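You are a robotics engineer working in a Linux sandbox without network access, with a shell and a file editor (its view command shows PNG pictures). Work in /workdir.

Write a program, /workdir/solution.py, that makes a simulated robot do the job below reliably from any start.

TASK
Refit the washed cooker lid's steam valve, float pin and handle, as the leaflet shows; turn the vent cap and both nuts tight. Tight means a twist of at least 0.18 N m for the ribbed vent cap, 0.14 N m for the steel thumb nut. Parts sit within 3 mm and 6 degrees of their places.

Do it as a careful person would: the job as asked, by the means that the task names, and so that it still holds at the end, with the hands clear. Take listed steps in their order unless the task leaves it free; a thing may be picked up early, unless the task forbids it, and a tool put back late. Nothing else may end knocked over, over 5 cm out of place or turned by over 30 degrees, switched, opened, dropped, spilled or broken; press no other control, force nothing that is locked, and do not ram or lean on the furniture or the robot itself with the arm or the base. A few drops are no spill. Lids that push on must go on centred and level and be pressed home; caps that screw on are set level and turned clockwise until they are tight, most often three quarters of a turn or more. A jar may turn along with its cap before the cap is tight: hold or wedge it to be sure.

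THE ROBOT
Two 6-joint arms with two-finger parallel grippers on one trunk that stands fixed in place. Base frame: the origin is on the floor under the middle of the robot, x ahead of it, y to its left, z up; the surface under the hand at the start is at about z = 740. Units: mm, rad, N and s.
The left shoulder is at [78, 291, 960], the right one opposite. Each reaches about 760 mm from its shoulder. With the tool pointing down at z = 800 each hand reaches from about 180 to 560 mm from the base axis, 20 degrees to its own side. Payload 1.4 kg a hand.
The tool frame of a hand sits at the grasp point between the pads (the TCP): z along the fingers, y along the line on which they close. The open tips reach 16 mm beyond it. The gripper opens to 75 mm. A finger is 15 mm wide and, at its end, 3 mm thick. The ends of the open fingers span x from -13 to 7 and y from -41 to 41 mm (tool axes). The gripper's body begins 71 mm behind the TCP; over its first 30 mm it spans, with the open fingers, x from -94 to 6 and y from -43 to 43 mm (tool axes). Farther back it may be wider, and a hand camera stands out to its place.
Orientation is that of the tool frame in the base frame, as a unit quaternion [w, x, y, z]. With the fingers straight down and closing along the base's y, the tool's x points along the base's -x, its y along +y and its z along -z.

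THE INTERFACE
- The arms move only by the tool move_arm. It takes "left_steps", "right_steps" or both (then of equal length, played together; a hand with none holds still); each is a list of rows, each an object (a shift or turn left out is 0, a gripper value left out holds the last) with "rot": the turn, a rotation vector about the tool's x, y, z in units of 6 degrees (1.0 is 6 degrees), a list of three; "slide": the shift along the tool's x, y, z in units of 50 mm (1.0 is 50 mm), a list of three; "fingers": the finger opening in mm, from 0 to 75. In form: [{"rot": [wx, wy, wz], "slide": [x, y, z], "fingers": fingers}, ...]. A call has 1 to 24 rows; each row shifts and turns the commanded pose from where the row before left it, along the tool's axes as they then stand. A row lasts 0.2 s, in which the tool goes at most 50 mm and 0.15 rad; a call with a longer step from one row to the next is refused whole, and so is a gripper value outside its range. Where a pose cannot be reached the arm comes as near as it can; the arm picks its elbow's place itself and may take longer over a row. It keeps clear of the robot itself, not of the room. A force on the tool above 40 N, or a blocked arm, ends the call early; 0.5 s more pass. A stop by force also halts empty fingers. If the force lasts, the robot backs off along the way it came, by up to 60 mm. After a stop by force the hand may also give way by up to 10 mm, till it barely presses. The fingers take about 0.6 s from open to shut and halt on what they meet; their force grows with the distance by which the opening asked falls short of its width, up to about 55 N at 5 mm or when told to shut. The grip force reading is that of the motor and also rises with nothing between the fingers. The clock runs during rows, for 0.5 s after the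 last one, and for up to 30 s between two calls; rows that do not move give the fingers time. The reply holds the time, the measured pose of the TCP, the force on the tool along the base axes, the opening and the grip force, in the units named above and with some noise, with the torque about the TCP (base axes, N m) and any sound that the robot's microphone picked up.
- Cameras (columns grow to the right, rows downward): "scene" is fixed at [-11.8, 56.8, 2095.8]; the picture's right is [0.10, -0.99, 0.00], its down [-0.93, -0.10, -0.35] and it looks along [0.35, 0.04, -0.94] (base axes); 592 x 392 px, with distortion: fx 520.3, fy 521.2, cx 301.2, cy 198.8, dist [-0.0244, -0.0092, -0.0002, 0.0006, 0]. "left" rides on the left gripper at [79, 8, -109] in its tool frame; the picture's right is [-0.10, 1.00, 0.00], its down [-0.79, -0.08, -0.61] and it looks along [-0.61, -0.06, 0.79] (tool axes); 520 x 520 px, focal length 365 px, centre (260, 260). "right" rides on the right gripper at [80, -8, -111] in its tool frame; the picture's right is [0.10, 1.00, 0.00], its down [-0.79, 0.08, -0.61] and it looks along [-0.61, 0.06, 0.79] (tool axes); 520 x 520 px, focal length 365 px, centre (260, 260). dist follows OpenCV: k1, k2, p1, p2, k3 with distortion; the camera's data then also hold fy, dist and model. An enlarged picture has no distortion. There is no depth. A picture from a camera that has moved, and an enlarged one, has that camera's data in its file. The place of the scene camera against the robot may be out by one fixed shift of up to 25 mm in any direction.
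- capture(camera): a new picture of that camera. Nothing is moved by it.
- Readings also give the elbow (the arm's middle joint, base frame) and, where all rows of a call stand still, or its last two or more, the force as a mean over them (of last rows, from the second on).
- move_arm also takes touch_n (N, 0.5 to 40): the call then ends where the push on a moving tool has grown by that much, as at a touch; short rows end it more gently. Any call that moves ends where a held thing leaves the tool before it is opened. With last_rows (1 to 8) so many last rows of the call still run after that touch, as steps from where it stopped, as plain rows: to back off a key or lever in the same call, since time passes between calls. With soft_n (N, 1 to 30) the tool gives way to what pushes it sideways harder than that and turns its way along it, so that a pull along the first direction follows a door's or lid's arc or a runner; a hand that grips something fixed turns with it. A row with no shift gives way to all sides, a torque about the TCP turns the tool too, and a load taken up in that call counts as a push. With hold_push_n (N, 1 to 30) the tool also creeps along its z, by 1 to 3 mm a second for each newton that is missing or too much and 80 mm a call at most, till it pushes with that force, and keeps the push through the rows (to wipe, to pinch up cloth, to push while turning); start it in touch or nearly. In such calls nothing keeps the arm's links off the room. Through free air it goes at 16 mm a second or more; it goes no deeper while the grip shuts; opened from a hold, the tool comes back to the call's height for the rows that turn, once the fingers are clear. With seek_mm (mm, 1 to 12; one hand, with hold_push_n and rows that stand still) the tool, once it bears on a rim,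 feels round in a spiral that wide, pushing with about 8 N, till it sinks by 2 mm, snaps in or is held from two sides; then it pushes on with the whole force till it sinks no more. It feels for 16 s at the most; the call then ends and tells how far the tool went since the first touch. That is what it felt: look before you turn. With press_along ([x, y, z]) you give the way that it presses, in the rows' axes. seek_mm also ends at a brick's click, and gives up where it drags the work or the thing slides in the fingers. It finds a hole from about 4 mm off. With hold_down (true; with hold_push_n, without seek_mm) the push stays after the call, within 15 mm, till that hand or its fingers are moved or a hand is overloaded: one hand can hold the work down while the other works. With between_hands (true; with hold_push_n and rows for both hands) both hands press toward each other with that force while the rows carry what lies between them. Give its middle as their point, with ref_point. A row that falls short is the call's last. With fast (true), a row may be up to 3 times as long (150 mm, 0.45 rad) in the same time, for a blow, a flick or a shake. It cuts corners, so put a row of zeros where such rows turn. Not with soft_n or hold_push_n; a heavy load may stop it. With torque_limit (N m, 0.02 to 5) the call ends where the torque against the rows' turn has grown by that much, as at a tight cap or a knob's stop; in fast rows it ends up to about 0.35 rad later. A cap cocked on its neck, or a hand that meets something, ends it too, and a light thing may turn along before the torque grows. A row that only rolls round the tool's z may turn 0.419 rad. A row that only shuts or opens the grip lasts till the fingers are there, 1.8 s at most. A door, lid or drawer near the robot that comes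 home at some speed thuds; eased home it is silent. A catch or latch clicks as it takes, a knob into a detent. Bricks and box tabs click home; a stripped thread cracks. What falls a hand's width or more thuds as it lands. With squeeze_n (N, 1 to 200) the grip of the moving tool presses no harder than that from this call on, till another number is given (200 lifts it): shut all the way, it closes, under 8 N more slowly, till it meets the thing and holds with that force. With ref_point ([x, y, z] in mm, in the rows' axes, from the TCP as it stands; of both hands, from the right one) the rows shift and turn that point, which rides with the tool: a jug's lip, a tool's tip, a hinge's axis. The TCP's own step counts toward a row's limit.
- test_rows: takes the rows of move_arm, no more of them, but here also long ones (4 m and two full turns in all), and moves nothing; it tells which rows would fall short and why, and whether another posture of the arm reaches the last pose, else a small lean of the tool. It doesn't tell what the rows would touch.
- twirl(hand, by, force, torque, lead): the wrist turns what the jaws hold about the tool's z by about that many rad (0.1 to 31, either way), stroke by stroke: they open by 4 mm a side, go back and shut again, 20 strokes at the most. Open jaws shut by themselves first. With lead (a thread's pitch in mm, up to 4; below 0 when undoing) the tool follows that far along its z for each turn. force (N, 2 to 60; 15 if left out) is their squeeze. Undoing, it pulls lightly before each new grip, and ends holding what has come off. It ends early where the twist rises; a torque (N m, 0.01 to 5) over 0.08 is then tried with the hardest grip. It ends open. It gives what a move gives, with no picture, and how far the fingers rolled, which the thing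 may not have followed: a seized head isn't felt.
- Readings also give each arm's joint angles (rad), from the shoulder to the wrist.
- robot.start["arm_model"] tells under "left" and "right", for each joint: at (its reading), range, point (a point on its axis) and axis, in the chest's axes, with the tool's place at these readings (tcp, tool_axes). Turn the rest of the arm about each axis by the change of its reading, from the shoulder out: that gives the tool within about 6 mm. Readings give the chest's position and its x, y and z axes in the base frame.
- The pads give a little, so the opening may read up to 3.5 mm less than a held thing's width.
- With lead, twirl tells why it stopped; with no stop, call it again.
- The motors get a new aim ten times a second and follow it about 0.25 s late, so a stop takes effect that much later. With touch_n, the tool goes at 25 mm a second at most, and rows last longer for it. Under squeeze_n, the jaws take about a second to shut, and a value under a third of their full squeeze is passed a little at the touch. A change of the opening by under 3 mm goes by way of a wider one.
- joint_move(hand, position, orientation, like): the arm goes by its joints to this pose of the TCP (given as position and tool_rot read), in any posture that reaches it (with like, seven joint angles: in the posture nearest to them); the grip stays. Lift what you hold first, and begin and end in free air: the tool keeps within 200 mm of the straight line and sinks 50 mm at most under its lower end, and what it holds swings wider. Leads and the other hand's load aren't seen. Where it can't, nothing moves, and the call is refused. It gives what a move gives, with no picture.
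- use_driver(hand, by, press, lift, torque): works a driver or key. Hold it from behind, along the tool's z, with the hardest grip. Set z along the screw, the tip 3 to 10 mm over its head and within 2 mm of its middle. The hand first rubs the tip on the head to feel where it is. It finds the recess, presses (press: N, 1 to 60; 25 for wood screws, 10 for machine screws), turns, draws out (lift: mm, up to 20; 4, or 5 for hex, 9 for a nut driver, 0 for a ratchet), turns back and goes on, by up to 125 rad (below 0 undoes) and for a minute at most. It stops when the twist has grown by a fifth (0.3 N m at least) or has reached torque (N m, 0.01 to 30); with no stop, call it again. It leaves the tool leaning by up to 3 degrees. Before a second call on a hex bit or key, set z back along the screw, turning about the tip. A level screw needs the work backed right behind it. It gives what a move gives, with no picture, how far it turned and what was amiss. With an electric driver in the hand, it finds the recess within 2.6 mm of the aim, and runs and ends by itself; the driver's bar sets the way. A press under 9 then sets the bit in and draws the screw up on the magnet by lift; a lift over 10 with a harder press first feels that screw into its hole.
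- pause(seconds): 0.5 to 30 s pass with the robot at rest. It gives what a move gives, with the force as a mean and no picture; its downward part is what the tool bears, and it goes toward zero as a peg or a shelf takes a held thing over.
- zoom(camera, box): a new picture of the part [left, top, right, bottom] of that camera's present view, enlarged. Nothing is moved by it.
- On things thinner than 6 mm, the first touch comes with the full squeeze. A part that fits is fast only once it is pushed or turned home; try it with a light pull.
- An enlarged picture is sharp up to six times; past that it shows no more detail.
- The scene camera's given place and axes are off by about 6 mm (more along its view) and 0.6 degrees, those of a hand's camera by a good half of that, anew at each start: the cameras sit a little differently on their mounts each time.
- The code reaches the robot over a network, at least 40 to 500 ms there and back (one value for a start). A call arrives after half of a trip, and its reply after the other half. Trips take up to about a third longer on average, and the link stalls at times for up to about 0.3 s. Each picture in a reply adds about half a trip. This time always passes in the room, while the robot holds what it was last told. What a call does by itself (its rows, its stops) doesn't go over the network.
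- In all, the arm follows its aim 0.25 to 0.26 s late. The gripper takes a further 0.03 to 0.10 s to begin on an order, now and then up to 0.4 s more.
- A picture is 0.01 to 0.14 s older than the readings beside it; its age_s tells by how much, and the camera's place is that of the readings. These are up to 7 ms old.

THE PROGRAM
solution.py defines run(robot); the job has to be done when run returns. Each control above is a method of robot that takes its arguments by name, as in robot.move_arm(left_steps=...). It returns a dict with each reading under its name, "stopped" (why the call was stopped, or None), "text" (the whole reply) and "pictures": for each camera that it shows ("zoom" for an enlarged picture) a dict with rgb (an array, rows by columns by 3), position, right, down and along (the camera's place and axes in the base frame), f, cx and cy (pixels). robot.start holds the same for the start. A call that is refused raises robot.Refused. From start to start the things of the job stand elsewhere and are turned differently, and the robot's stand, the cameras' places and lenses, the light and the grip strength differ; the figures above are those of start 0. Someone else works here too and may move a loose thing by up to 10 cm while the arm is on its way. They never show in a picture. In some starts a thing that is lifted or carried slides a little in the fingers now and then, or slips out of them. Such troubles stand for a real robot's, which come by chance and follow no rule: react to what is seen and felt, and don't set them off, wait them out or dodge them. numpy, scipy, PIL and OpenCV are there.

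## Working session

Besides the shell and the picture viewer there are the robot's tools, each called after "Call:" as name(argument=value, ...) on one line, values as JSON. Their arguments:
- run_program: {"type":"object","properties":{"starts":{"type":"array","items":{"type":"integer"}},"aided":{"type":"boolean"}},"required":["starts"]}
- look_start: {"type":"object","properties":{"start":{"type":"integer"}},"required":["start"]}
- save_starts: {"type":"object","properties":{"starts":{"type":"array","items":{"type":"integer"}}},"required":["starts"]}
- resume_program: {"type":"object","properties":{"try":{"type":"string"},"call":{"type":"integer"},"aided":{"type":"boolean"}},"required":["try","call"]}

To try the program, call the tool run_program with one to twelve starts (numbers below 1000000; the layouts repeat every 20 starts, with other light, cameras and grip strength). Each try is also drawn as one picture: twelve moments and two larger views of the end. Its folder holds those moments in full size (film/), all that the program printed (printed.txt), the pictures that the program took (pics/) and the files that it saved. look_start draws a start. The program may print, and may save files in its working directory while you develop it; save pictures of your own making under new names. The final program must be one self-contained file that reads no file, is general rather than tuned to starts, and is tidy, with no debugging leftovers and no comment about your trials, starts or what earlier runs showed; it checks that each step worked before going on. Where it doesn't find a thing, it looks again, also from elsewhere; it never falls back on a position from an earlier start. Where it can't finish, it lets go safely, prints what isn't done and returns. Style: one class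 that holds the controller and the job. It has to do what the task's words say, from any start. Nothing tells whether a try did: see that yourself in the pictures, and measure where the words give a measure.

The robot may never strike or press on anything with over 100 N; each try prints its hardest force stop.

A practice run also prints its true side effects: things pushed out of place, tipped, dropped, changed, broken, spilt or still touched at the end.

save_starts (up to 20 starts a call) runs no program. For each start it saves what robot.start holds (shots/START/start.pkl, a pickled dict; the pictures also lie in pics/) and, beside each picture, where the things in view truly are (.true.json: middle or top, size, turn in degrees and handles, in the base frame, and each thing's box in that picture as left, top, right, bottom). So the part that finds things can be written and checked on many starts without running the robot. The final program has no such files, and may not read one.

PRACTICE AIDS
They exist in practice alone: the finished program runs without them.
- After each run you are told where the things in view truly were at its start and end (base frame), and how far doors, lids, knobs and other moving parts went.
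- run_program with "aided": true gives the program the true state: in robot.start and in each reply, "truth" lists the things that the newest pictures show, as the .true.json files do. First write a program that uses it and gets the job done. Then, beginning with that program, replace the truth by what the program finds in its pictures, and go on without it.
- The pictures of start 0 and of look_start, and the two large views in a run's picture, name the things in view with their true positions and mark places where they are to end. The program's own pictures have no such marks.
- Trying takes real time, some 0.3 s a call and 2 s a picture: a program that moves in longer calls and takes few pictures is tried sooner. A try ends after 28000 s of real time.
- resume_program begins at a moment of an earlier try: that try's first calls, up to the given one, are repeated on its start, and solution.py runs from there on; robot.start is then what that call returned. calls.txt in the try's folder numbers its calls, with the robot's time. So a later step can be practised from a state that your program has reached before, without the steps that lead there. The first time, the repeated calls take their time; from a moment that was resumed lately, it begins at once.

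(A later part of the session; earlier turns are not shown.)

View /tmp/a.png

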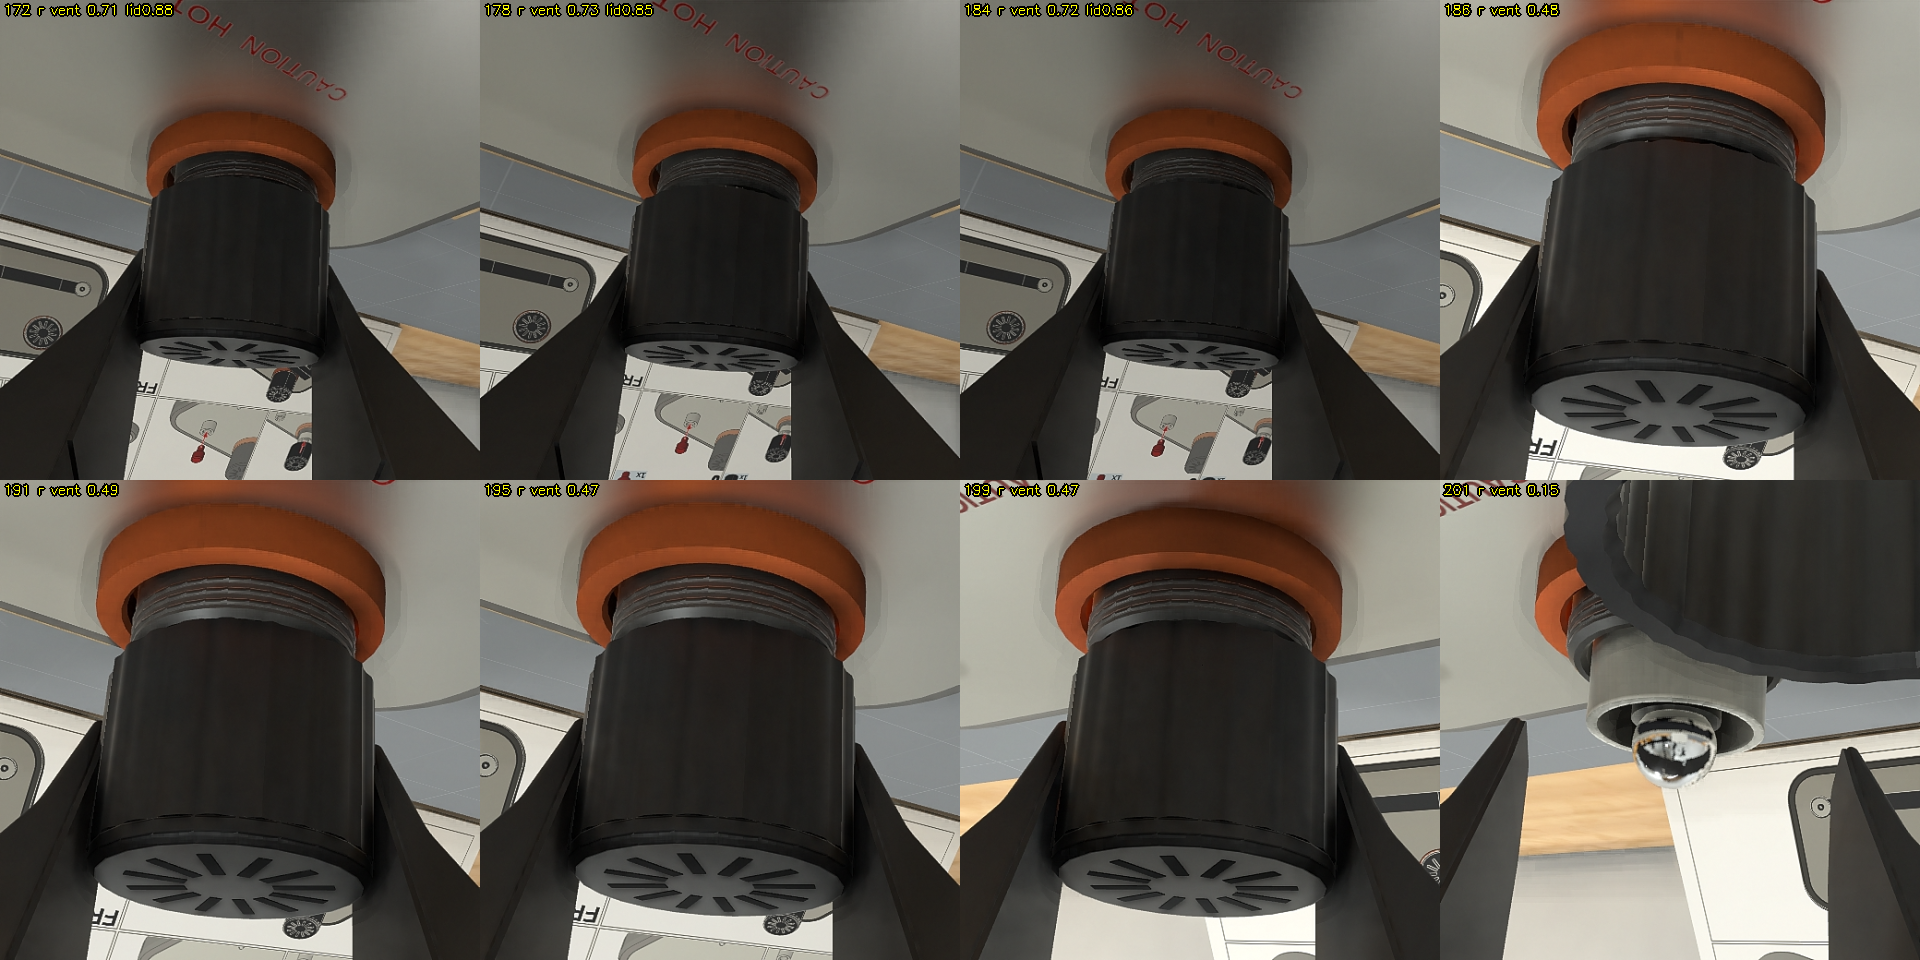

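```bash
cd /workdir; ls; ls src dev runs | head -100; wc -l src/*.py; cat build.sh
```

```text
build.sh
core.py
dev
kin0.py
mont.py
pics
runs
shots
solution.py
src
start0
dev:
__pycache__
base.py
calib_shape.py
devmix.py
lidpar.py
mos.py
partpar.py
pl.py
show.py
t_a.py
t_b.py
t_cal.py
t_cal2.py
truthinit.py
vis.py
vv.py

runs:
002_start0
004_start0
005_start7
006_start1
006_start15
006_start6
006_start9
007_start9
008_start1
008_start5
009_start1
009_start4
009_start8
009_start9
010_start1
010_start9
011_start1
011_start17
011_start7
012_start1
012_start17
012_start7
013_start7
014_start7

src:
10_head.py
15_things.py
17_parts.py
20_arm.py
30_see.py
40_room.py
50_plan.py
60_hand.py
90_tail.py
  101 src/10_head.py
   40 src/15_things.py
   86 src/17_parts.py
  165 src/20_arm.py
  211 src/30_see.py
  141 src/40_room.py
   89 src/50_plan.py
  124 src/60_hand.py
    3 src/90_tail.py
  960 total
#!/bin/bash
# build.sh [dev tail]: core.py is the program proper; solution.py gets the dev tail if one is named
cd /workdir; cat src/[0-9]*.py > core.py; cp core.py solution.py
[ -n "$1" ] && cat "$1" >> solution.py
python3 -c "import solution" && wc -l core.py
```

```bash
cd /workdir; cat src/10_head.py src/15_things.py src/17_parts.py
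```

```text
"""Refits the steam valve, the float pin and the handle of a cooker lid.

Each arm calibrates itself on the lid with its hand camera. Parts are found and measured by fitting
their outlines to pictures, steered onto their places by sight, and checked after they are let go.
Poses are 4 x 4 matrices in the base frame; units are mm, rad, N and s.
"""
from types import SimpleNamespace as Record

import cv2
import numpy as np
from numpy.linalg import inv, norm
from scipy.optimize import least_squares
from scipy.spatial.transform import Rotation

X, Y, Z = 0, 1, 2
DEG = np.pi / 180


def unit(v):
    return v / np.maximum(norm(v, axis=-1, keepdims=True), 1e-9)


def spin(axis, angle):
    """The turn about X, Y or Z; an array of angles gives an array of turns."""
    i, j = (axis + 1) % 3, (axis + 2) % 3
    pose = np.tile(np.eye(4), np.shape(angle) + (1, 1))
    pose[..., i, i] = pose[..., j, j] = np.cos(angle)
    pose[..., j, i], pose[..., i, j] = np.sin(angle), -np.sin(angle)
    return pose


def shift(x, y, z):
    pose = np.tile(np.eye(4), np.broadcast(x, y, z).shape + (1, 1))
    pose[..., X, 3], pose[..., Y, 3], pose[..., Z, 3] = x, y, z
    return pose


def frame(axes, origin):
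    pose = shift(*origin)
    pose[:3, :3] = axes
    return pose


def apply(pose, points):
    """Carries rows of points by a pose, or by each of an array of poses."""
    return np.atleast_2d(points) @ np.swapaxes(pose[..., :3, :3], -1, -2) + pose[..., None, :3, 3]


def nudge(pose, step):
    """Turns a pose about its origin by the rotation vector step[:3] and shifts it by step[3:]."""
    return frame(cv2.Rodrigues(np.array(step[:3], float))[0] @ pose[:3, :3], pose[:3, 3] + step[3:])


def offset(pose, goal):
    """The step that nudges pose onto goal."""
    turn = Rotation.from_matrix(goal[..., :3, :3] @ np.swapaxes(pose[..., :3, :3], -1, -2)).as_rotvec()
    return np.concatenate([turn, goal[..., :3, 3] - pose[..., :3, 3]], axis=-1)


def lean(pose):
    """The angle between a pose's z axis and the vertical."""
    return np.arccos(np.clip(pose[..., Z, Z], -1, 1))


def grid(*axes):
    return [a.ravel() for a in np.meshgrid(*axes, indexing='ij')]


def arc(x, y, z, radius, start=0.0, end=2 * np.pi, pieces=48):
    a = np.linspace(start, end, pieces + 1)
    return np.column_stack([x + radius * np.cos(a), y + radius * np.sin(a), np.full(len(a), z)])


def block(low, high):
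    """A box with its edges along the axes."""
    return Record(pose=shift(*np.add(low, high) / 2), half=np.abs(np.subtract(high, low)) / 2, round=False)


def drum(x, y, radius, bottom, top):
    """An upright cylinder."""
    return Record(pose=shift(x, y, (bottom + top) / 2), half=np.array([radius, (top - bottom) / 2]), round=True)


def figure(lathes=(), lines=(), blocks=(), ball=0.0):
    """What a thing looks like: turned bodies, weighted edge lines, boxes that hide edges, a ball.

    A lathe is (x, y, profile), with rows (radius, z, weight of that rim, weight of the flank above).
    """
    lines, turned = [(np.array(line, float), weight) for line, weight in lines], []
    for x, y, profile in lathes:
        profile = np.array(profile, float)
        floor = profile[:, 1].min() - 0.5
        section = np.zeros((int(np.ptp(profile[:, 1]) * 10) + 11, int(profile[:, 0].max() * 10) + 16), np.uint8)
        corners = np.column_stack([np.where(profile[:, 0] > 0, profile[:, 0] + 1, 0), profile[:, 1] - floor])
        cv2.fillPoly(section, [np.round(corners * 10).astype(np.int32)], 1)
        section = cv2.erode(section, np.ones((5, 5), np.uint8))[:, 10:] > 0
        turned.append(Record(origin=np.array([x, y, 0.0]), profile=profile, floor=floor, section=section))
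        lines += [(arc(x, y, z, radius), weight) for radius, z, weight, _ in profile if weight]
    return Record(lathes=turned, lines=lines, blocks=blocks, ball=ball)


# The robot.
SIDE = {'left': 1, 'right': -1}
UPPER_ARM, FOREARM, WRIST_LINK, WRIST_TO_TCP = 264.0, (245.0, 0, 60.0), 74.0, (44.0, 0, 166.33)
JOINT_LOW = np.array([-2.583, -1.536, 0.3, -1.536, 0.035, -2.059])
JOINT_HIGH = np.array([3.019, 2.059, 3.054, 1.536, 3.107, 2.059])
PARKED = np.array([-0.5, -0.1, 1.9, 1.2, 1.57, 0.0])
OPEN = 75.0
# Cross-sections of a finger: z, x of its front and its back edge, thickness.
FINGER = np.array([(-62, 11, -84, 25), (-35, 10, -51, 14), (-10, 8.6, -26.5, 6), (10.4, 7.6, -10.3, 3.5),
                   (16.2, 6.5, -3.7, 3)])
# Spread of an arm's errors: six joint offsets, then turn and shift of its hand and of its base.
ARM_SPREAD = np.array([0.015, 0.01, 0.01, 0.06, 0.06, 0.06] + [0.005] * 3 + [1.5] * 3 + [0.01] * 3 + [20.0] * 3)

# The lid, measured from the middle of its plate's top, and the levels under it.
PLATE_Z, BOARD_Z, TABLE_Z = 777.5, 752.0, 740.0
NECK, GUIDE, STUDS = (40, 35), (40, -55), ((-40, 72), (-40, -72))
BOARD, HOLDERS = ((-105, -250), (195, 510)), ((-66, 428, 14), (-69, 373, 7))


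def finger_figure(opening):
    edges = [([(7.44, 1.38, 15), (8.77, 6.34, -15.7), (10.6, 21.4, -55)], 1), ([(6, 0.2, 16.4), (6, 1.3, 16.4)], 3),
             ([(-3.7, 0, 15), (-10.3, 0, 10.4), (-26.5, 0.42, -10), (-51.2, 2.4, -35)], 1)]
    return figure(lines=[(np.add(line, (0, opening / 2, 0)) * (1, side, 1), weight)
                         for line, weight in edges for side in (1, -1)])


def lid_figure():
    neck = [(17.45, 0, 0, 0), (21, 0, 1, 1), (21, 8, 0, 0), (21.25, 9, 0, 1), (21.25, 15, 0, 0), (19.8, 16, 0.5, 0),
            (18.45, 16, 0.5, 0), (17.45, 15, 0.5, 0)]
    guide = [(5, 0, 0, 0), (9.5, 0, 0.7, 1), (9.5, 13, 1, 0), (6.4, 13, 1, 0), (5.2, 11.8, 1, 0)]
    stud = [(0, 0, 0, 0), (2.95, 0, 0.5, 1), (2.95, 16.4, 0, 1), (2, 17.9, 1, 0), (0, 17.9, 0, 0)]
    rim = np.vstack([arc(45.2 * x, 70.2 * y, -0.1, 31.6, k * np.pi / 2, (k + 1) * np.pi / 2, 6)
                     for k, (x, y) in enumerate([(1, 1), (-1, 1), (-1, -1), (1, -1)])])
    return figure([(*NECK, neck), (*GUIDE, guide)] + [(*place, stud) for place in STUDS],
                  [(np.vstack([rim, rim[:1]]), 1), (arc(*NECK, 0, 6), 1)])


LID = lid_figure()


def handle_figure():
    lines, lathes, blocks = [], [], [block((-40, -8, 30), (40, 8, 40))]
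    for end in (1, -1):
        lathes.append((72 * end, 0, [(3.6, 0, 0.5, 0), (12, 0, 1, 1), (12, 6.2, 1, 0), (3.6, 6.2, 2, 0)]))
        blocks += [block((30 * end, -8, 0), (40 * end, 8, 40)), block((30 * end, -8.8, 0), (67 * end, 8.8, 5.3))]
        for side in (1, -1):
            edges = ([(0, 8, 40), (40, 8, 40), (40, 8, 5.3)], [(0, 8, 30), (30, 8, 30), (30, 8, 5.3)],
                     [(40, 8.8, 5.3), (63, 8.8, 5.3)], [(30, 0, 0), (30, 8.8, 0), (63, 8.8, 0)],
                     [(40, 0, 40), (40, 8, 40)])
            lines += [(np.multiply(edge, (end, side, 1)), 1) for edge in edges]
    return figure(lathes, lines, blocks)


def hull_points(solids):
    """Points on the corners and rims of these solids."""
    return np.vstack([apply(solid.pose, np.vstack([arc(0, 0, z, solid.half[0], pieces=24) for z in (-solid.half[1],
                                                                                                  solid.half[1])])
                            if solid.round else np.column_stack(grid(*[(-h, h) for h in solid.half])))
                      for solid in solids])


def gripper_points(opening):
    """Points on the hand's surface in the tool frame, each with the berth that it needs."""
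    points = []
    for z in (16.2, 13, 10.4, 6, 1, -4, -10, -18, -26, -35, -48, -62):
        front, back, thick = (np.interp(z, FINGER[:, 0], column) for column in FINGER.T[1:])
        points += [(x, side * (opening / 2 + y), z, (16.2 - z) / 13) for x in np.linspace(front, back, 3)
                   for y in (0, thick) for side in (1, -1)]
    points += [(x, y, z, 8) for x in (-94, -60, -26, 6) for y in (-45, -15, 15, 45) for z in (-71, -101)]
    points += [(84, 0, -116, 27), (55, 0, -135, 18), (-44, 0, -166, 55), (-44, 0, -230, 55)]
    return np.array(points)


def grasps(centres, headings, tilts):
    """Ways to hold a part: the tool's poses in the part's frame, and the merit of each."""
    pads = np.array([(-2, 0, 0), (-1, 0, 4), (0, 0, 8), (1, 0, 11), (3, 0, 12.5), (-1, 0, 12.5), (4, 0, 14)])
    place, pad, heading, tilt = grid(range(len(centres)), range(len(pads)), headings, tilts)
    centre = np.array(centres, float)[place]
    poses = shift(*centre.T) @ spin(Z, heading) @ spin(Y, np.pi - tilt) @ shift(*-pads[pad].T)
    return poses, -(pads[pad, Z] / 14) ** 2 - np.abs(tilt - 18 * DEG) - np.abs(centre[:, X]) / 50


def turned_part(name, profile, solids, width, grip, seat, mouth, **extras):
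    poses, merits = grasps([(0, 0, grip)], [0.0], np.arange(-50, 60, 5) * DEG)
    return Record(**{**dict(name=name, shape=figure([(0, 0, profile)]), solids=solids, seat=shift(*seat), mouth=mouth,
                            grasps=poses, merits=merits, widths=np.full(len(poses), width), round=True,
                            likenesses=spin(Z, np.arange(-180, 180, 15) * DEG), pitch=0.0), **extras})


def part_list():
    """The parts in the leaflet's order. The mouth is the height over its seat at which a part first can touch."""
    ring = turned_part('sealing ring', [(21.8, 1, 0, 0), (22.8, 0, 0, 0), (27.5, 0, 1, 1), (27.5, 8, 1, 0),
                                        (22.8, 8, 0.7, 0), (21.8, 7, 0.7, 0), (21.8, 1, 0.5, 0)],
                       [drum(0, 0, 27.5, 0, 8)], 55, 5.5, (*NECK, 0), 16)
    body = turned_part('valve body', [(0, 0, 0, 0), (16, 0, 0.5, 0.5), (17, 1.2, 0.5, 1), (17, 28, 1, 0),
                                      (14.85, 28, 1, 0), (14.85, 3, 0, 0), (8.6, 3, 0, 0.5), (8.6, 25, 1, 0),
                                      (6.5, 25, 0.5, 0), (4.2, 23, 0.7, 0), (4.2, 3, 0, 0), (0, 3, 0, 0)],
                       [drum(0, 0, 17, 0, 25)], 34, 23, (*NECK, 0), 16)
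    poses, merits = grasps([(0, 0, 0)], [0.0], [18 * DEG])
    headings, tilts = grid(np.arange(-180, 180, 15) * DEG, np.arange(-30, 40, 5) * DEG)
    ball = Record(name='valve ball', shape=figure(ball=8.0), solids=[drum(0, 0, 8, -8, 8)], seat=shift(*NECK, 30),
                  mouth=4, grasps=poses, merits=merits, widths=np.full(len(poses), 16), round=True,
                  likenesses=spin(Z, headings) @ spin(Y, -tilts), pitch=0.0)
    cap = turned_part('vent cap', [(0, 0, 0, 0), (25.6, 0, 1, 1), (25.6, 35, 0, 0), (25.2, 37.6, 0.7, 1),
                                   (23.7, 39, 1, 0), (0, 39, 0, 0)],
                      [drum(0, 0, 26, 0, 39)], 52, 26, (*NECK, 8), 8, pitch=3.0)
    pin = turned_part('float pin', [(0, 0, 0, 0), (4.05, 0, 0.5, 1), (4.45, 1.4, 0.5, 1), (4.45, 12.2, 0, 0),
                                    (8, 12.2, 1, 1), (8, 21.6, 0.7, 1), (6.6, 23.2, 0.7, 0), (0, 23.2, 0, 0)],
                      [drum(0, 0, 4.5, 0, 12), drum(0, 0, 8, 12, 23)], 16, 18, (*GUIDE, 0.8), 12.2)
    bar = grasps([(x, 0, 35) for x in (-18, 0, 18)], [0.0], np.arange(-45, 60, 5) * DEG)
    post = grasps([(x, 0, z) for x in (-35, 35) for z in (14, 17, 20)], [np.pi / 2], np.arange(-55, -30, 5) * DEG)
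    shape = handle_figure()
    handle = Record(name='handle', shape=shape, solids=shape.blocks + [drum(x, 0, 12, 0, 6.2) for x in (-72, 72)],
                    seat=shift(-40, 0, 0) @ spin(Z, np.pi / 2), mouth=18, grasps=np.vstack([bar[0], post[0]]),
                    merits=np.r_[bar[1], post[1]], widths=np.repeat([16, 10], [len(bar[1]), len(post[1])]),
                    round=False, likenesses=spin(Z, np.array([0, np.pi])), pitch=0.0)
    nuts = [turned_part(f'{which} nut', [(3.2, 0, 0.5, 0), (6.74, 0, 0.7, 1), (6.74, 5.4, 0, 0), (10.6, 5.4, 1, 1),
                                         (10.6, 15, 1, 0), (3.2, 15, 2, 0)],
                        [drum(0, 0, 6.75, 0, 5.4), drum(0, 0, 10.8, 5.4, 15)], 21.5, 10.5, (*place, 6.2), 11.7, pitch=1.0)
            for which, place in zip(('left', 'right'), STUDS)]
    parts = [ring, body, ball, cap, pin, handle, *nuts]
    for part in parts:
        part.points, part.pose, part.done = hull_points(part.solids), None, False
    return parts
```

```bash
cd /workdir; cat src/20_arm.py src/30_see.py
```

```text
class Setback(Exception):
    """A step did not go as planned."""


class LidFitter:
    """The controller and the job."""

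    def __init__(self, robot):
        self.robot = robot
        self.reply = robot.start
        self.random = np.random.default_rng(0)
        self.lid = None
        self.parts = part_list()
        self.arms = [Record(name=name, side=side, base=shift(60, 300 * side, robot.start['chest position'][Z]),
                            errors=np.zeros(18), eye_error=np.eye(4), sightings=[], held=None, hold=None)
                     for name, side in SIDE.items()]
        self.take(robot.start)
        for arm in self.arms:
            picture = robot.start['pictures'][arm.name]
            arm.aim, arm.mount = arm.read, inv(arm.read) @ self.camera_pose(picture)
            arm.lens = Record(f=picture['f'], centre=np.array([picture['cx'], picture['cy']]), size=len(picture['rgb']))

    # Kinematics. The readings are off by the arm's errors; poses are true ones unless named otherwise.

    @staticmethod
    def forward(arm, joints):
        """The tool's pose at these joint angles, for an arm without errors."""
        swing, shoulder, elbow, pitch, yaw, roll = np.moveaxis(joints, -1, 0)
        return (arm.base @ spin(Z, -arm.side * swing) @ shift(20, 0, 0) @ spin(Y, shoulder) @ shift(0, 0, UPPER_ARM)
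                @ spin(Y, elbow - np.pi / 2) @ shift(*FOREARM) @ spin(Y, pitch) @ shift(WRIST_LINK, 0, 0)
                @ spin(Z, arm.side * (yaw - np.pi / 2)) @ spin(X, -arm.side * roll) @ spin(Y, np.pi / 2)
                @ shift(*WRIST_TO_TCP))

    @staticmethod
    def inverse(arm, pose):
        """The joint angles for this pose of the tool; out of reach, the elbow is straight."""
        wrist = inv(arm.base) @ pose @ inv(shift(*WRIST_TO_TCP)) @ spin(Y, -np.pi / 2)
        swing = np.arctan2(wrist[..., Y, 3], wrist[..., X, 3])
        wrist = spin(Z, -swing) @ wrist
        slope = np.arctan2(-wrist[..., Z, X], wrist[..., X, X])
        yaw = np.arcsin(np.clip(wrist[..., Y, X], -1, 1))
        roll = np.arctan2(-wrist[..., Y, Z], wrist[..., Y, Y])
        out = wrist[..., X, 3] - 20 - WRIST_LINK * np.cos(slope)
        up = wrist[..., Z, 3] + WRIST_LINK * np.sin(slope)
        fore = norm(FOREARM)
        bend = np.arccos(np.clip((out ** 2 + up ** 2 - UPPER_ARM ** 2 - fore ** 2) / (2 * UPPER_ARM * fore), -1, 1))
        shoulder = np.arctan2(out, up) - np.arctan2(fore * np.sin(bend), UPPER_ARM + fore * np.cos(bend))
        elbow = bend + np.arctan2(FOREARM[Z], FOREARM[X])
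        return np.stack([-arm.side * swing, shoulder, elbow, slope - shoulder - elbow + np.pi / 2,
                         np.pi / 2 + arm.side * yaw, -arm.side * roll], axis=-1)

    def true_pose(self, arm, joints, errors=None):
        """Where the tool truly is when the joints read like this."""
        errors = arm.errors if errors is None else errors
        return (nudge(arm.base, errors[12:]) @ inv(arm.base) @ self.forward(arm, joints + errors[:6])
                @ nudge(np.eye(4), errors[6:12]))

    def joints_for(self, arm, pose):
        """What the joints read when the tool truly is at this pose."""
        ideal = arm.base @ inv(nudge(arm.base, arm.errors[12:])) @ pose @ inv(nudge(np.eye(4), arm.errors[6:12]))
        return self.inverse(arm, ideal) - arm.errors[:6]

    def reading_for(self, arm, pose):
        return self.forward(arm, self.joints_for(arm, pose))

    def tool(self, arm):
        return self.true_pose(arm, self.inverse(arm, arm.read))

    def leeway(self, arm, poses):
        """How far the joints stay from their stops, and the elbow from being straight, at these poses."""
        joints = self.joints_for(arm, poses)
        room = np.minimum(joints - JOINT_LOW, JOINT_HIGH - joints)
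        room[..., 2] -= 0.2 + abs(arm.errors[2])
        return room.min(axis=-1) - 0.06

    @staticmethod
    def pointing(heading, tilt):
        """The tool with its fingers level, pointing down and by tilt toward the heading."""
        return spin(Z, heading) @ spin(Y, np.pi - tilt)

    @staticmethod
    def bearing(arm, point):
        return np.arctan2(point[Y] - arm.base[Y, 3], point[X] - arm.base[X, 3])

    # Motion.

    def take(self, reply):
        self.reply = reply
        for arm in self.arms:
            w, x, y, z = reply[f'{arm.name}_tool_rot']
            arm.read = frame(Rotation.from_quat([x, y, z, w]).as_matrix(), reply[f'{arm.name}_position'])
            arm.opening = reply[f'{arm.name}_opening']

    def send(self, arm, aims, fingers=None, rest=2, **options):
        """Leads the commanded pose through these aims, a row each. Returns why it stopped, if it did."""
        aims = list(aims) or [arm.aim]
        aims += aims[-1:] * rest
        for first in range(0, len(aims), 24):
            rows = []
            for aim in aims[first:first + 24]:
                step = offset(np.eye(4), inv(arm.aim) @ aim)
                rows.append({'rot': (step[:3] / (6 * DEG)).tolist(), 'slide': (step[3:] / 50).tolist()})
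                arm.aim = aim
            if fingers is not None and first == 0:
                rows[0]['fingers'] = float(np.clip(fingers, 0, OPEN))
            self.take(self.robot.move_arm(**{f'{arm.name}_steps': rows}, **options))
            if self.reply['stopped']:
                arm.aim = arm.read
                return self.reply['stopped']
        return None

    def grip(self, arm, opening, **options):
        return self.send(arm, [], opening, **options)

    @staticmethod
    def paced(poses, pace):
        """Picks the ends of rows from a finely drawn path, slower at both its ends."""
        steps = offset(poses[:-1], poses[1:])
        way = np.r_[0, np.cumsum(np.maximum(norm(steps[:, 3:], axis=1), 330 * norm(steps[:, :3], axis=1)))]
        rows = int(np.ceil(way[-1] / pace)) + 2
        strides = np.minimum(np.minimum(np.arange(rows), np.arange(rows)[::-1]) + 1, 2)
        return poses[np.minimum(np.searchsorted(way, np.cumsum(strides) / strides.sum() * way[-1]), len(way) - 1)]

    def travel(self, arm, goal, fingers=None):
        """Takes the hand through free air to a pose, in an arch no higher than the things below call for."""
        start, end = self.inverse(arm, arm.aim), self.joints_for(arm, goal)
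        share = np.linspace(0, 1, 601)[:, None]
        across = np.clip(1.3 * share - 0.15, 0, 1)
        arch = np.minimum(1, 4 * np.minimum(share, 1 - share)) * [0, -1, 0, 1, 0, 0]
        opening = max(arm.opening, fingers or 0)
        for height in (0, 0.04, 0.08, 0.12, 0.17, 0.23, 0.3, 0.4):
            path = np.clip(start + across * (end - start) + height * arch, JOINT_LOW, JOINT_HIGH)
            room = self.clearance(self.true_pose(arm, path[::10]), opening, arm.held, arm.hold)
            if room.min() > min(12, room[0] - 1, room[-1] - 1):
                break
        stopped = self.send(arm, self.paced(self.forward(arm, path), 28 if arm.held else 42), fingers, rest=3)
        if stopped:
            raise Setback(f'the {arm.name} arm was stopped on its way: {stopped}')
        self.settle(arm)

    def settle(self, arm):
        for _ in range(5):
            before = arm.read
            self.take(self.robot.pause(seconds=0.5))
            if norm(offset(before, arm.read)[3:]) < 0.6:
                return

    def glide(self, arm, goal, pace=8.0, **options):
        """Moves the command straight on by what the tool lacks of the goal."""
        return self.slide(arm, offset(arm.read, self.reading_for(arm, goal)), pace, **options)

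    def slide(self, arm, step, pace=8.0, **options):
        rows = max(2, int(np.ceil(max(norm(step[3:]), 200 * norm(step[:3])) / pace)))
        return self.send(arm, [nudge(arm.aim, step * (k + 1) / rows) for k in range(rows)], **options)

    def call_on(self, arm):
        """Clears the way for this arm by parking the other."""
        for other in self.arms:
            if other is not arm:
                self.park(other)

    def park(self, arm):
        if np.abs(self.inverse(arm, arm.read) - PARKED).max() > 0.1:
            self.travel(arm, self.true_pose(arm, PARKED))

    # Pictures, and fitting figures to their edges.

    @staticmethod
    def camera_pose(picture):
        return frame(np.array([picture['right'], picture['down'], picture['along']]).T, picture['position'])

    def look(self, arm, point=None, span=0.0):
        """A picture from the hand: its whole view, or span mm round a point, enlarged."""
        eye, lens = arm.eye_error @ arm.mount, arm.lens
        tool = self.tool(arm)
        if point is None:
            picture = self.robot.capture(camera=arm.name)['pictures'][arm.name]
        else:
            spot = apply(inv(tool @ eye), point)[0]
            half = float(np.clip(lens.f * span / 2 / max(spot[Z], 1), lens.size / 12, lens.size / 2))
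            u, v = np.clip(lens.centre + lens.f * spot[:2] / max(spot[Z], 1), half, lens.size - half).tolist()
            picture = self.robot.zoom(camera=arm.name, box=[u - half, v - half, u + half, v + half])['pictures']['zoom']
        view = Record(rgb=picture['rgb'], f=picture['f'], centre=np.array([picture['cx'], picture['cy']]) - 0.5,
                      pose=tool @ eye, tool=tool, joints=self.inverse(arm, arm.read), opening=arm.opening, maps={})
        view.mask = self.gripper_mask(view)
        return view

    @staticmethod
    def pixels(view, points):
        seen = apply(inv(view.pose), points)
        return view.centre + view.f * seen[:, :2] / np.maximum(seen[:, 2:], 1)

    def gripper_mask(self, view):
        """The part of the picture that the gripper covers."""
        mask = np.zeros(view.rgb.shape[:2], np.uint8)
        hulls = [[(x, y, z) for x in (-96, 8) for y in (-62, 62) for z in (-66, -100)]]
        for side in (1, -1):
            rings = [[(x, side * (view.opening / 2 + y), z) for x in (front, back) for y in (-0.7, thick)]
                     for z, front, back, thick in FINGER]
            hulls += [lower + upper for lower, upper in zip(rings, rings[1:])]
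        for hull in hulls:
            corners = np.clip(self.pixels(view, apply(view.tool, hull)), -2e4, 2e4).astype(np.int32)
            cv2.fillConvexPoly(mask, cv2.convexHull(corners), 1)
        return cv2.dilate(mask, np.ones((7, 7), np.uint8)) > 0

    @staticmethod
    def hidden(shape, points, eye):
        """Which points the figure hides from the eye; all in the figure's frame."""
        rays, covered = unit(eye - points) + 1e-12, np.zeros(len(points), bool)

        def passage(low, high):
            a, b = (low - points) / rays, (high - points) / rays
            return np.maximum(np.minimum(a, b).max(axis=1), 0), np.maximum(a, b).min(axis=1)

        for box in shape.blocks:
            enter, leave = passage(box.pose[:3, 3] - box.half + 0.2, box.pose[:3, 3] + box.half - 0.2)
            covered |= leave > enter
        if shape.ball:
            nearest = -(points * rays).sum(axis=1)
            covered |= (nearest > 0) & (norm(points + nearest[:, None] * rays, axis=1) < shape.ball - 0.2)
        for lathe in shape.lathes:
            radius, top = lathe.profile[:, :2].max(axis=0)
            enter, leave = passage(lathe.origin + (-radius, -radius, lathe.floor), lathe.origin + (radius, radius, top))
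            i = np.flatnonzero((leave > enter) & ~covered)
            way = enter[i, None] + (leave - enter)[i, None] * np.linspace(0, 1, 40)
            probes = points[i, None] + way[..., None] * rays[i, None] - lathe.origin
            row = np.clip((probes[..., Z] - lathe.floor) * 10 + 0.5, 0, lathe.section.shape[0] - 1)
            column = np.minimum(np.hypot(probes[..., X], probes[..., Y]) * 10 + 0.5, lathe.section.shape[1] - 1)
            covered[i] = lathe.section[row.astype(int), column.astype(int)].any(axis=1)
        return covered

    @staticmethod
    def contours(shape, eye):
        """The figure's weighted edge lines, with its silhouette as the eye sees it."""
        lines = list(shape.lines)
        if shape.ball:
            ray, ratio = unit(eye), shape.ball / norm(eye)
            across = unit(np.cross(ray, (0.3, 0.1, 1)))
            circle = arc(0, 0, shape.ball * ratio, shape.ball * np.sqrt(1 - ratio ** 2))
            lines.append((circle @ np.array([across, np.cross(ray, across), ray]), 1))
        for lathe in shape.lathes:
            x, y, z = eye - lathe.origin
            for (r0, z0, _, weight), (r1, z1, _, _) in zip(lathe.profile, lathe.profile[1:]):
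                if weight:
                    cosine = (r0 + (r1 - r0) / (z1 - z0) * (z - z0)) / max(np.hypot(x, y), 1e-6)
                    for a in np.arctan2(y, x) + np.arccos(np.clip(cosine, -1, 1)) * np.array([1, -1]):
                        flank = [(r * np.cos(a), r * np.sin(a), height) for r, height in ((r0, z0), (r1, z1))]
                        lines.append((lathe.origin + flank, weight * (abs(cosine) < 1)))
        return lines

    def edge_marks(self, view, shape, pose, gap=5, screens=()):
        """Visible edge points about gap pixels apart: their places, pixels, normals and weights."""
        eye = apply(inv(pose), view.pose[:3, 3])[0]
        stride = gap * norm(eye) / view.f
        marks = []
        for line, weight in self.contours(shape, eye):
            pieces = np.diff(line, axis=0)
            way = np.r_[0, np.cumsum(norm(pieces, axis=1))]
            count = max(1, round(way[-1] / stride))
            at = (np.arange(count) + 0.5) * way[-1] / count
            i = np.searchsorted(way, at) - 1
            along = unit(pieces[i])
            marks.append(np.column_stack([line[i] + along * (at - way[i])[:, None], along, np.full(count, weight)]))
        marks = np.vstack(marks)
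        places = apply(pose, marks[:, :3])
        spots = self.pixels(view, places)
        i = np.flatnonzero((marks[:, 6] > 0) & ((spots > 3) & (spots < len(view.rgb) - 4)).all(axis=1))
        if view.mask is not None:
            i = i[~view.mask[spots[i, 1].astype(int), spots[i, 0].astype(int)]]
        for screen, at in ((shape, pose), *screens):
            i = i[~self.hidden(screen, apply(inv(at), places[i]), apply(inv(at), view.pose[:3, 3])[0])]
        runs = self.pixels(view, places[i] + 0.1 * stride * marks[i, 3:6] @ pose[:3, :3].T) - spots[i]
        weights = marks[i, 6] * np.minimum(1, norm(runs, axis=1) * 10 / gap)
        return places[i], spots[i], unit(runs)[:, ::-1] * (1, -1), weights

    @staticmethod
    def gradients(view, scale):
        """The picture's colour gradients and edge directions, shrunk by scale."""
        if scale not in view.maps:
            size = len(view.rgb) // scale
            image = np.log(view.rgb[:size * scale, :size * scale].astype(np.float32) + 25)
            image = cv2.GaussianBlur(cv2.resize(image, (size, size), interpolation=cv2.INTER_AREA), (0, 0), 1)
            dx, dy = cv2.Scharr(image, -1, 1, 0, scale=1 / 32), cv2.Scharr(image, -1, 0, 1, scale=1 / 32)
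            xx, yy, xy = (dx * dx).mean(axis=2), (dy * dy).mean(axis=2), (dx * dy).mean(axis=2)
            noise = max(0.012 ** 2, 9 * float(np.median(xx + yy)))
            directions = np.dstack([xx - yy, 2 * xy]) / (xx + yy + noise)[..., None]
            view.maps[scale] = Record(dx=dx, dy=dy, noise=noise, directions=directions)
        return view.maps[scale]

    def scan(self, view, shape, pose, reach, scale, screens=()):
        """Slides the outline over the picture by up to reach pixels. Returns the best match and its pose."""
        places, spots, normals, weights = self.edge_marks(view, shape, pose, 3 * scale, screens)
        if len(weights) < 6:
            return -1.0, pose
        n = int(np.ceil(reach / scale))
        directions = np.pad(self.gradients(view, scale).directions, ((n + 1, n + 1), (n + 1, n + 1), (0, 0)))
        votes = np.column_stack([normals[:, 0] ** 2 - normals[:, 1] ** 2, 2 * normals[:, 0] * normals[:, 1]])
        votes = (votes * weights[:, None] / (weights.sum() + 3)).astype(np.float32)
        away = np.linspace(-1, 1, 2 * n + 1, dtype=np.float32) ** 2
        match = -0.05 * (away + away[:, None])
        for (x, y), vote in zip(np.round((spots + 0.5) / scale + 0.5).astype(int), votes):
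            match += directions[y:y + 2 * n + 1, x:x + 2 * n + 1] @ vote
        y, x = np.unravel_index(match.argmax(), match.shape)
        depth = apply(inv(view.pose), places)[:, Z].mean()
        return match[y, x], shift(*view.pose[:3, :2] @ (x - n, y - n) * scale * depth / view.f) @ pose

    def nearest_edges(self, view, spots, normals, reach):
        """For each mark, the pixels along its normal to the likeliest edge, and how clear that edge is."""
        scale = max(1, int(reach / 6))
        maps = self.gradients(view, scale)
        way = np.arange(-reach - scale, reach + scale + 0.01, 0.5 * scale)
        dx = dy = 0
        for aside in (-1.2 * scale, 0, 1.2 * scale):
            probes = (spots + aside * normals[:, ::-1] * (1, -1))[:, None] + way[:, None] * normals[:, None]
            probes = ((probes + 0.5) / scale - 0.5).astype(np.float32)
            dx = dx + cv2.remap(maps.dx, probes, None, cv2.INTER_LINEAR, borderMode=cv2.BORDER_REPLICATE) / 3
            dy = dy + cv2.remap(maps.dy, probes, None, cv2.INTER_LINEAR, borderMode=cv2.BORDER_REPLICATE) / 3
        across = ((dx * normals[:, None, :1] + dy * normals[:, None, 1:]) ** 2).mean(axis=2)
        along = (dx * dx + dy * dy).mean(axis=2) - across
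        strength = np.sqrt(across)
        before, here, after = strength[:, :-2], strength[:, 1:-1], strength[:, 2:]
        at = way[1:-1] + 0.25 * scale * (before - after) / np.minimum(before - 2 * here + after, -1e-9)
        clear = (np.maximum(across - 3 * along, 0) / (across + maps.noise / 2))[:, 1:-1]
        clear *= (here > before) & (here >= after)
        rank = clear * (1 + here / (here.max(axis=1, keepdims=True) + 1e-9)) * np.exp(-0.5 * (at / (0.6 * reach)) ** 2)
        best = np.arange(len(spots)), rank.argmax(axis=1)
        return np.clip(at[best], -2 * reach, 2 * reach), clear[best]

    def refine(self, sights, pose, guess, spread, screens=(), reaches=(12, 8, 5, 3, 2, 2)):
        """Draws a pose onto the edges in (view, figure) pairs, held by a guess with that spread.

        The fit's score is the share of the outline that lies on edges.
        """
        prior = np.diag(1 / np.square(spread))
        for reach in reaches:
            rows = []
            for view, shape in sights:
                places, spots, normals, weights = self.edge_marks(view, shape, pose, 5, screens)
                if len(weights) > 2:
                    seen = apply(inv(view.pose), places)
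                    pull = np.column_stack([normals, -(normals * seen[:, :2]).sum(axis=1) / seen[:, Z]])
                    pull = pull * view.f / seen[:, 2:] @ view.pose[:3, :3].T
                    rows.append(np.column_stack([np.cross(places - pose[:3, 3], pull), pull, weights,
                                                 *self.nearest_edges(view, spots, normals, reach)]))
            if not rows:
                return Record(pose=pose, score=0.0, marks=0.0, certainty=prior)
            rows = np.vstack(rows)
            slopes, (weights, misses, clear) = rows[:, :6], rows[:, 6:].T
            astray, step = offset(guess, pose), np.zeros(6)
            for width in (0.8, 0.5, 0.35, 0.35):
                trust = weights * clear / (1 + ((misses - slopes @ step) / (width * reach)) ** 2) ** 2 / reach ** 2
                certainty = (slopes * trust[:, None]).T @ slopes + prior
                step = np.linalg.solve(certainty, slopes.T @ (trust * misses) - prior @ astray)
            pose = nudge(pose, step)
        hits = weights * clear * np.exp(-0.5 * ((misses - slopes @ step) / 1.2) ** 2)
        return Record(pose=pose, score=hits.sum() / (weights.sum() + 3), marks=weights.sum(), certainty=certainty)

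    def locate(self, view, shape, guesses, spread, tries=1, screens=(), reach=None, keep=2):
        """The best fit of a figure near any of the guessed poses, each also tried turned at random."""
        found = []
        for guess in guesses:
            ray = guess[:3, 3] - view.pose[:3, 3]
            pixels = (reach or 2.5 * max(spread[3:])) * view.f / norm(ray)
            scale = int(np.clip(pixels / 25, 2, 5))
            for k in range(tries):
                step = self.random.normal(size=6) * spread * (k > 0)
                step[3:] = unit(ray) * (unit(ray) @ step[3:])
                found.append((*self.scan(view, shape, nudge(guess, step), min(pixels, 260), scale, screens), guess))
        found.sort(key=lambda match: -match[0])
        fits = [self.refine([(view, shape)], pose, guess, spread, screens) for _, pose, guess in found[:keep]]
        return max(fits, key=lambda fit: fit.score)

    @staticmethod
    def spread(degrees, mm):
        return np.r_[np.broadcast_to(degrees, 3) * DEG, np.broadcast_to(mm, 3)]
```

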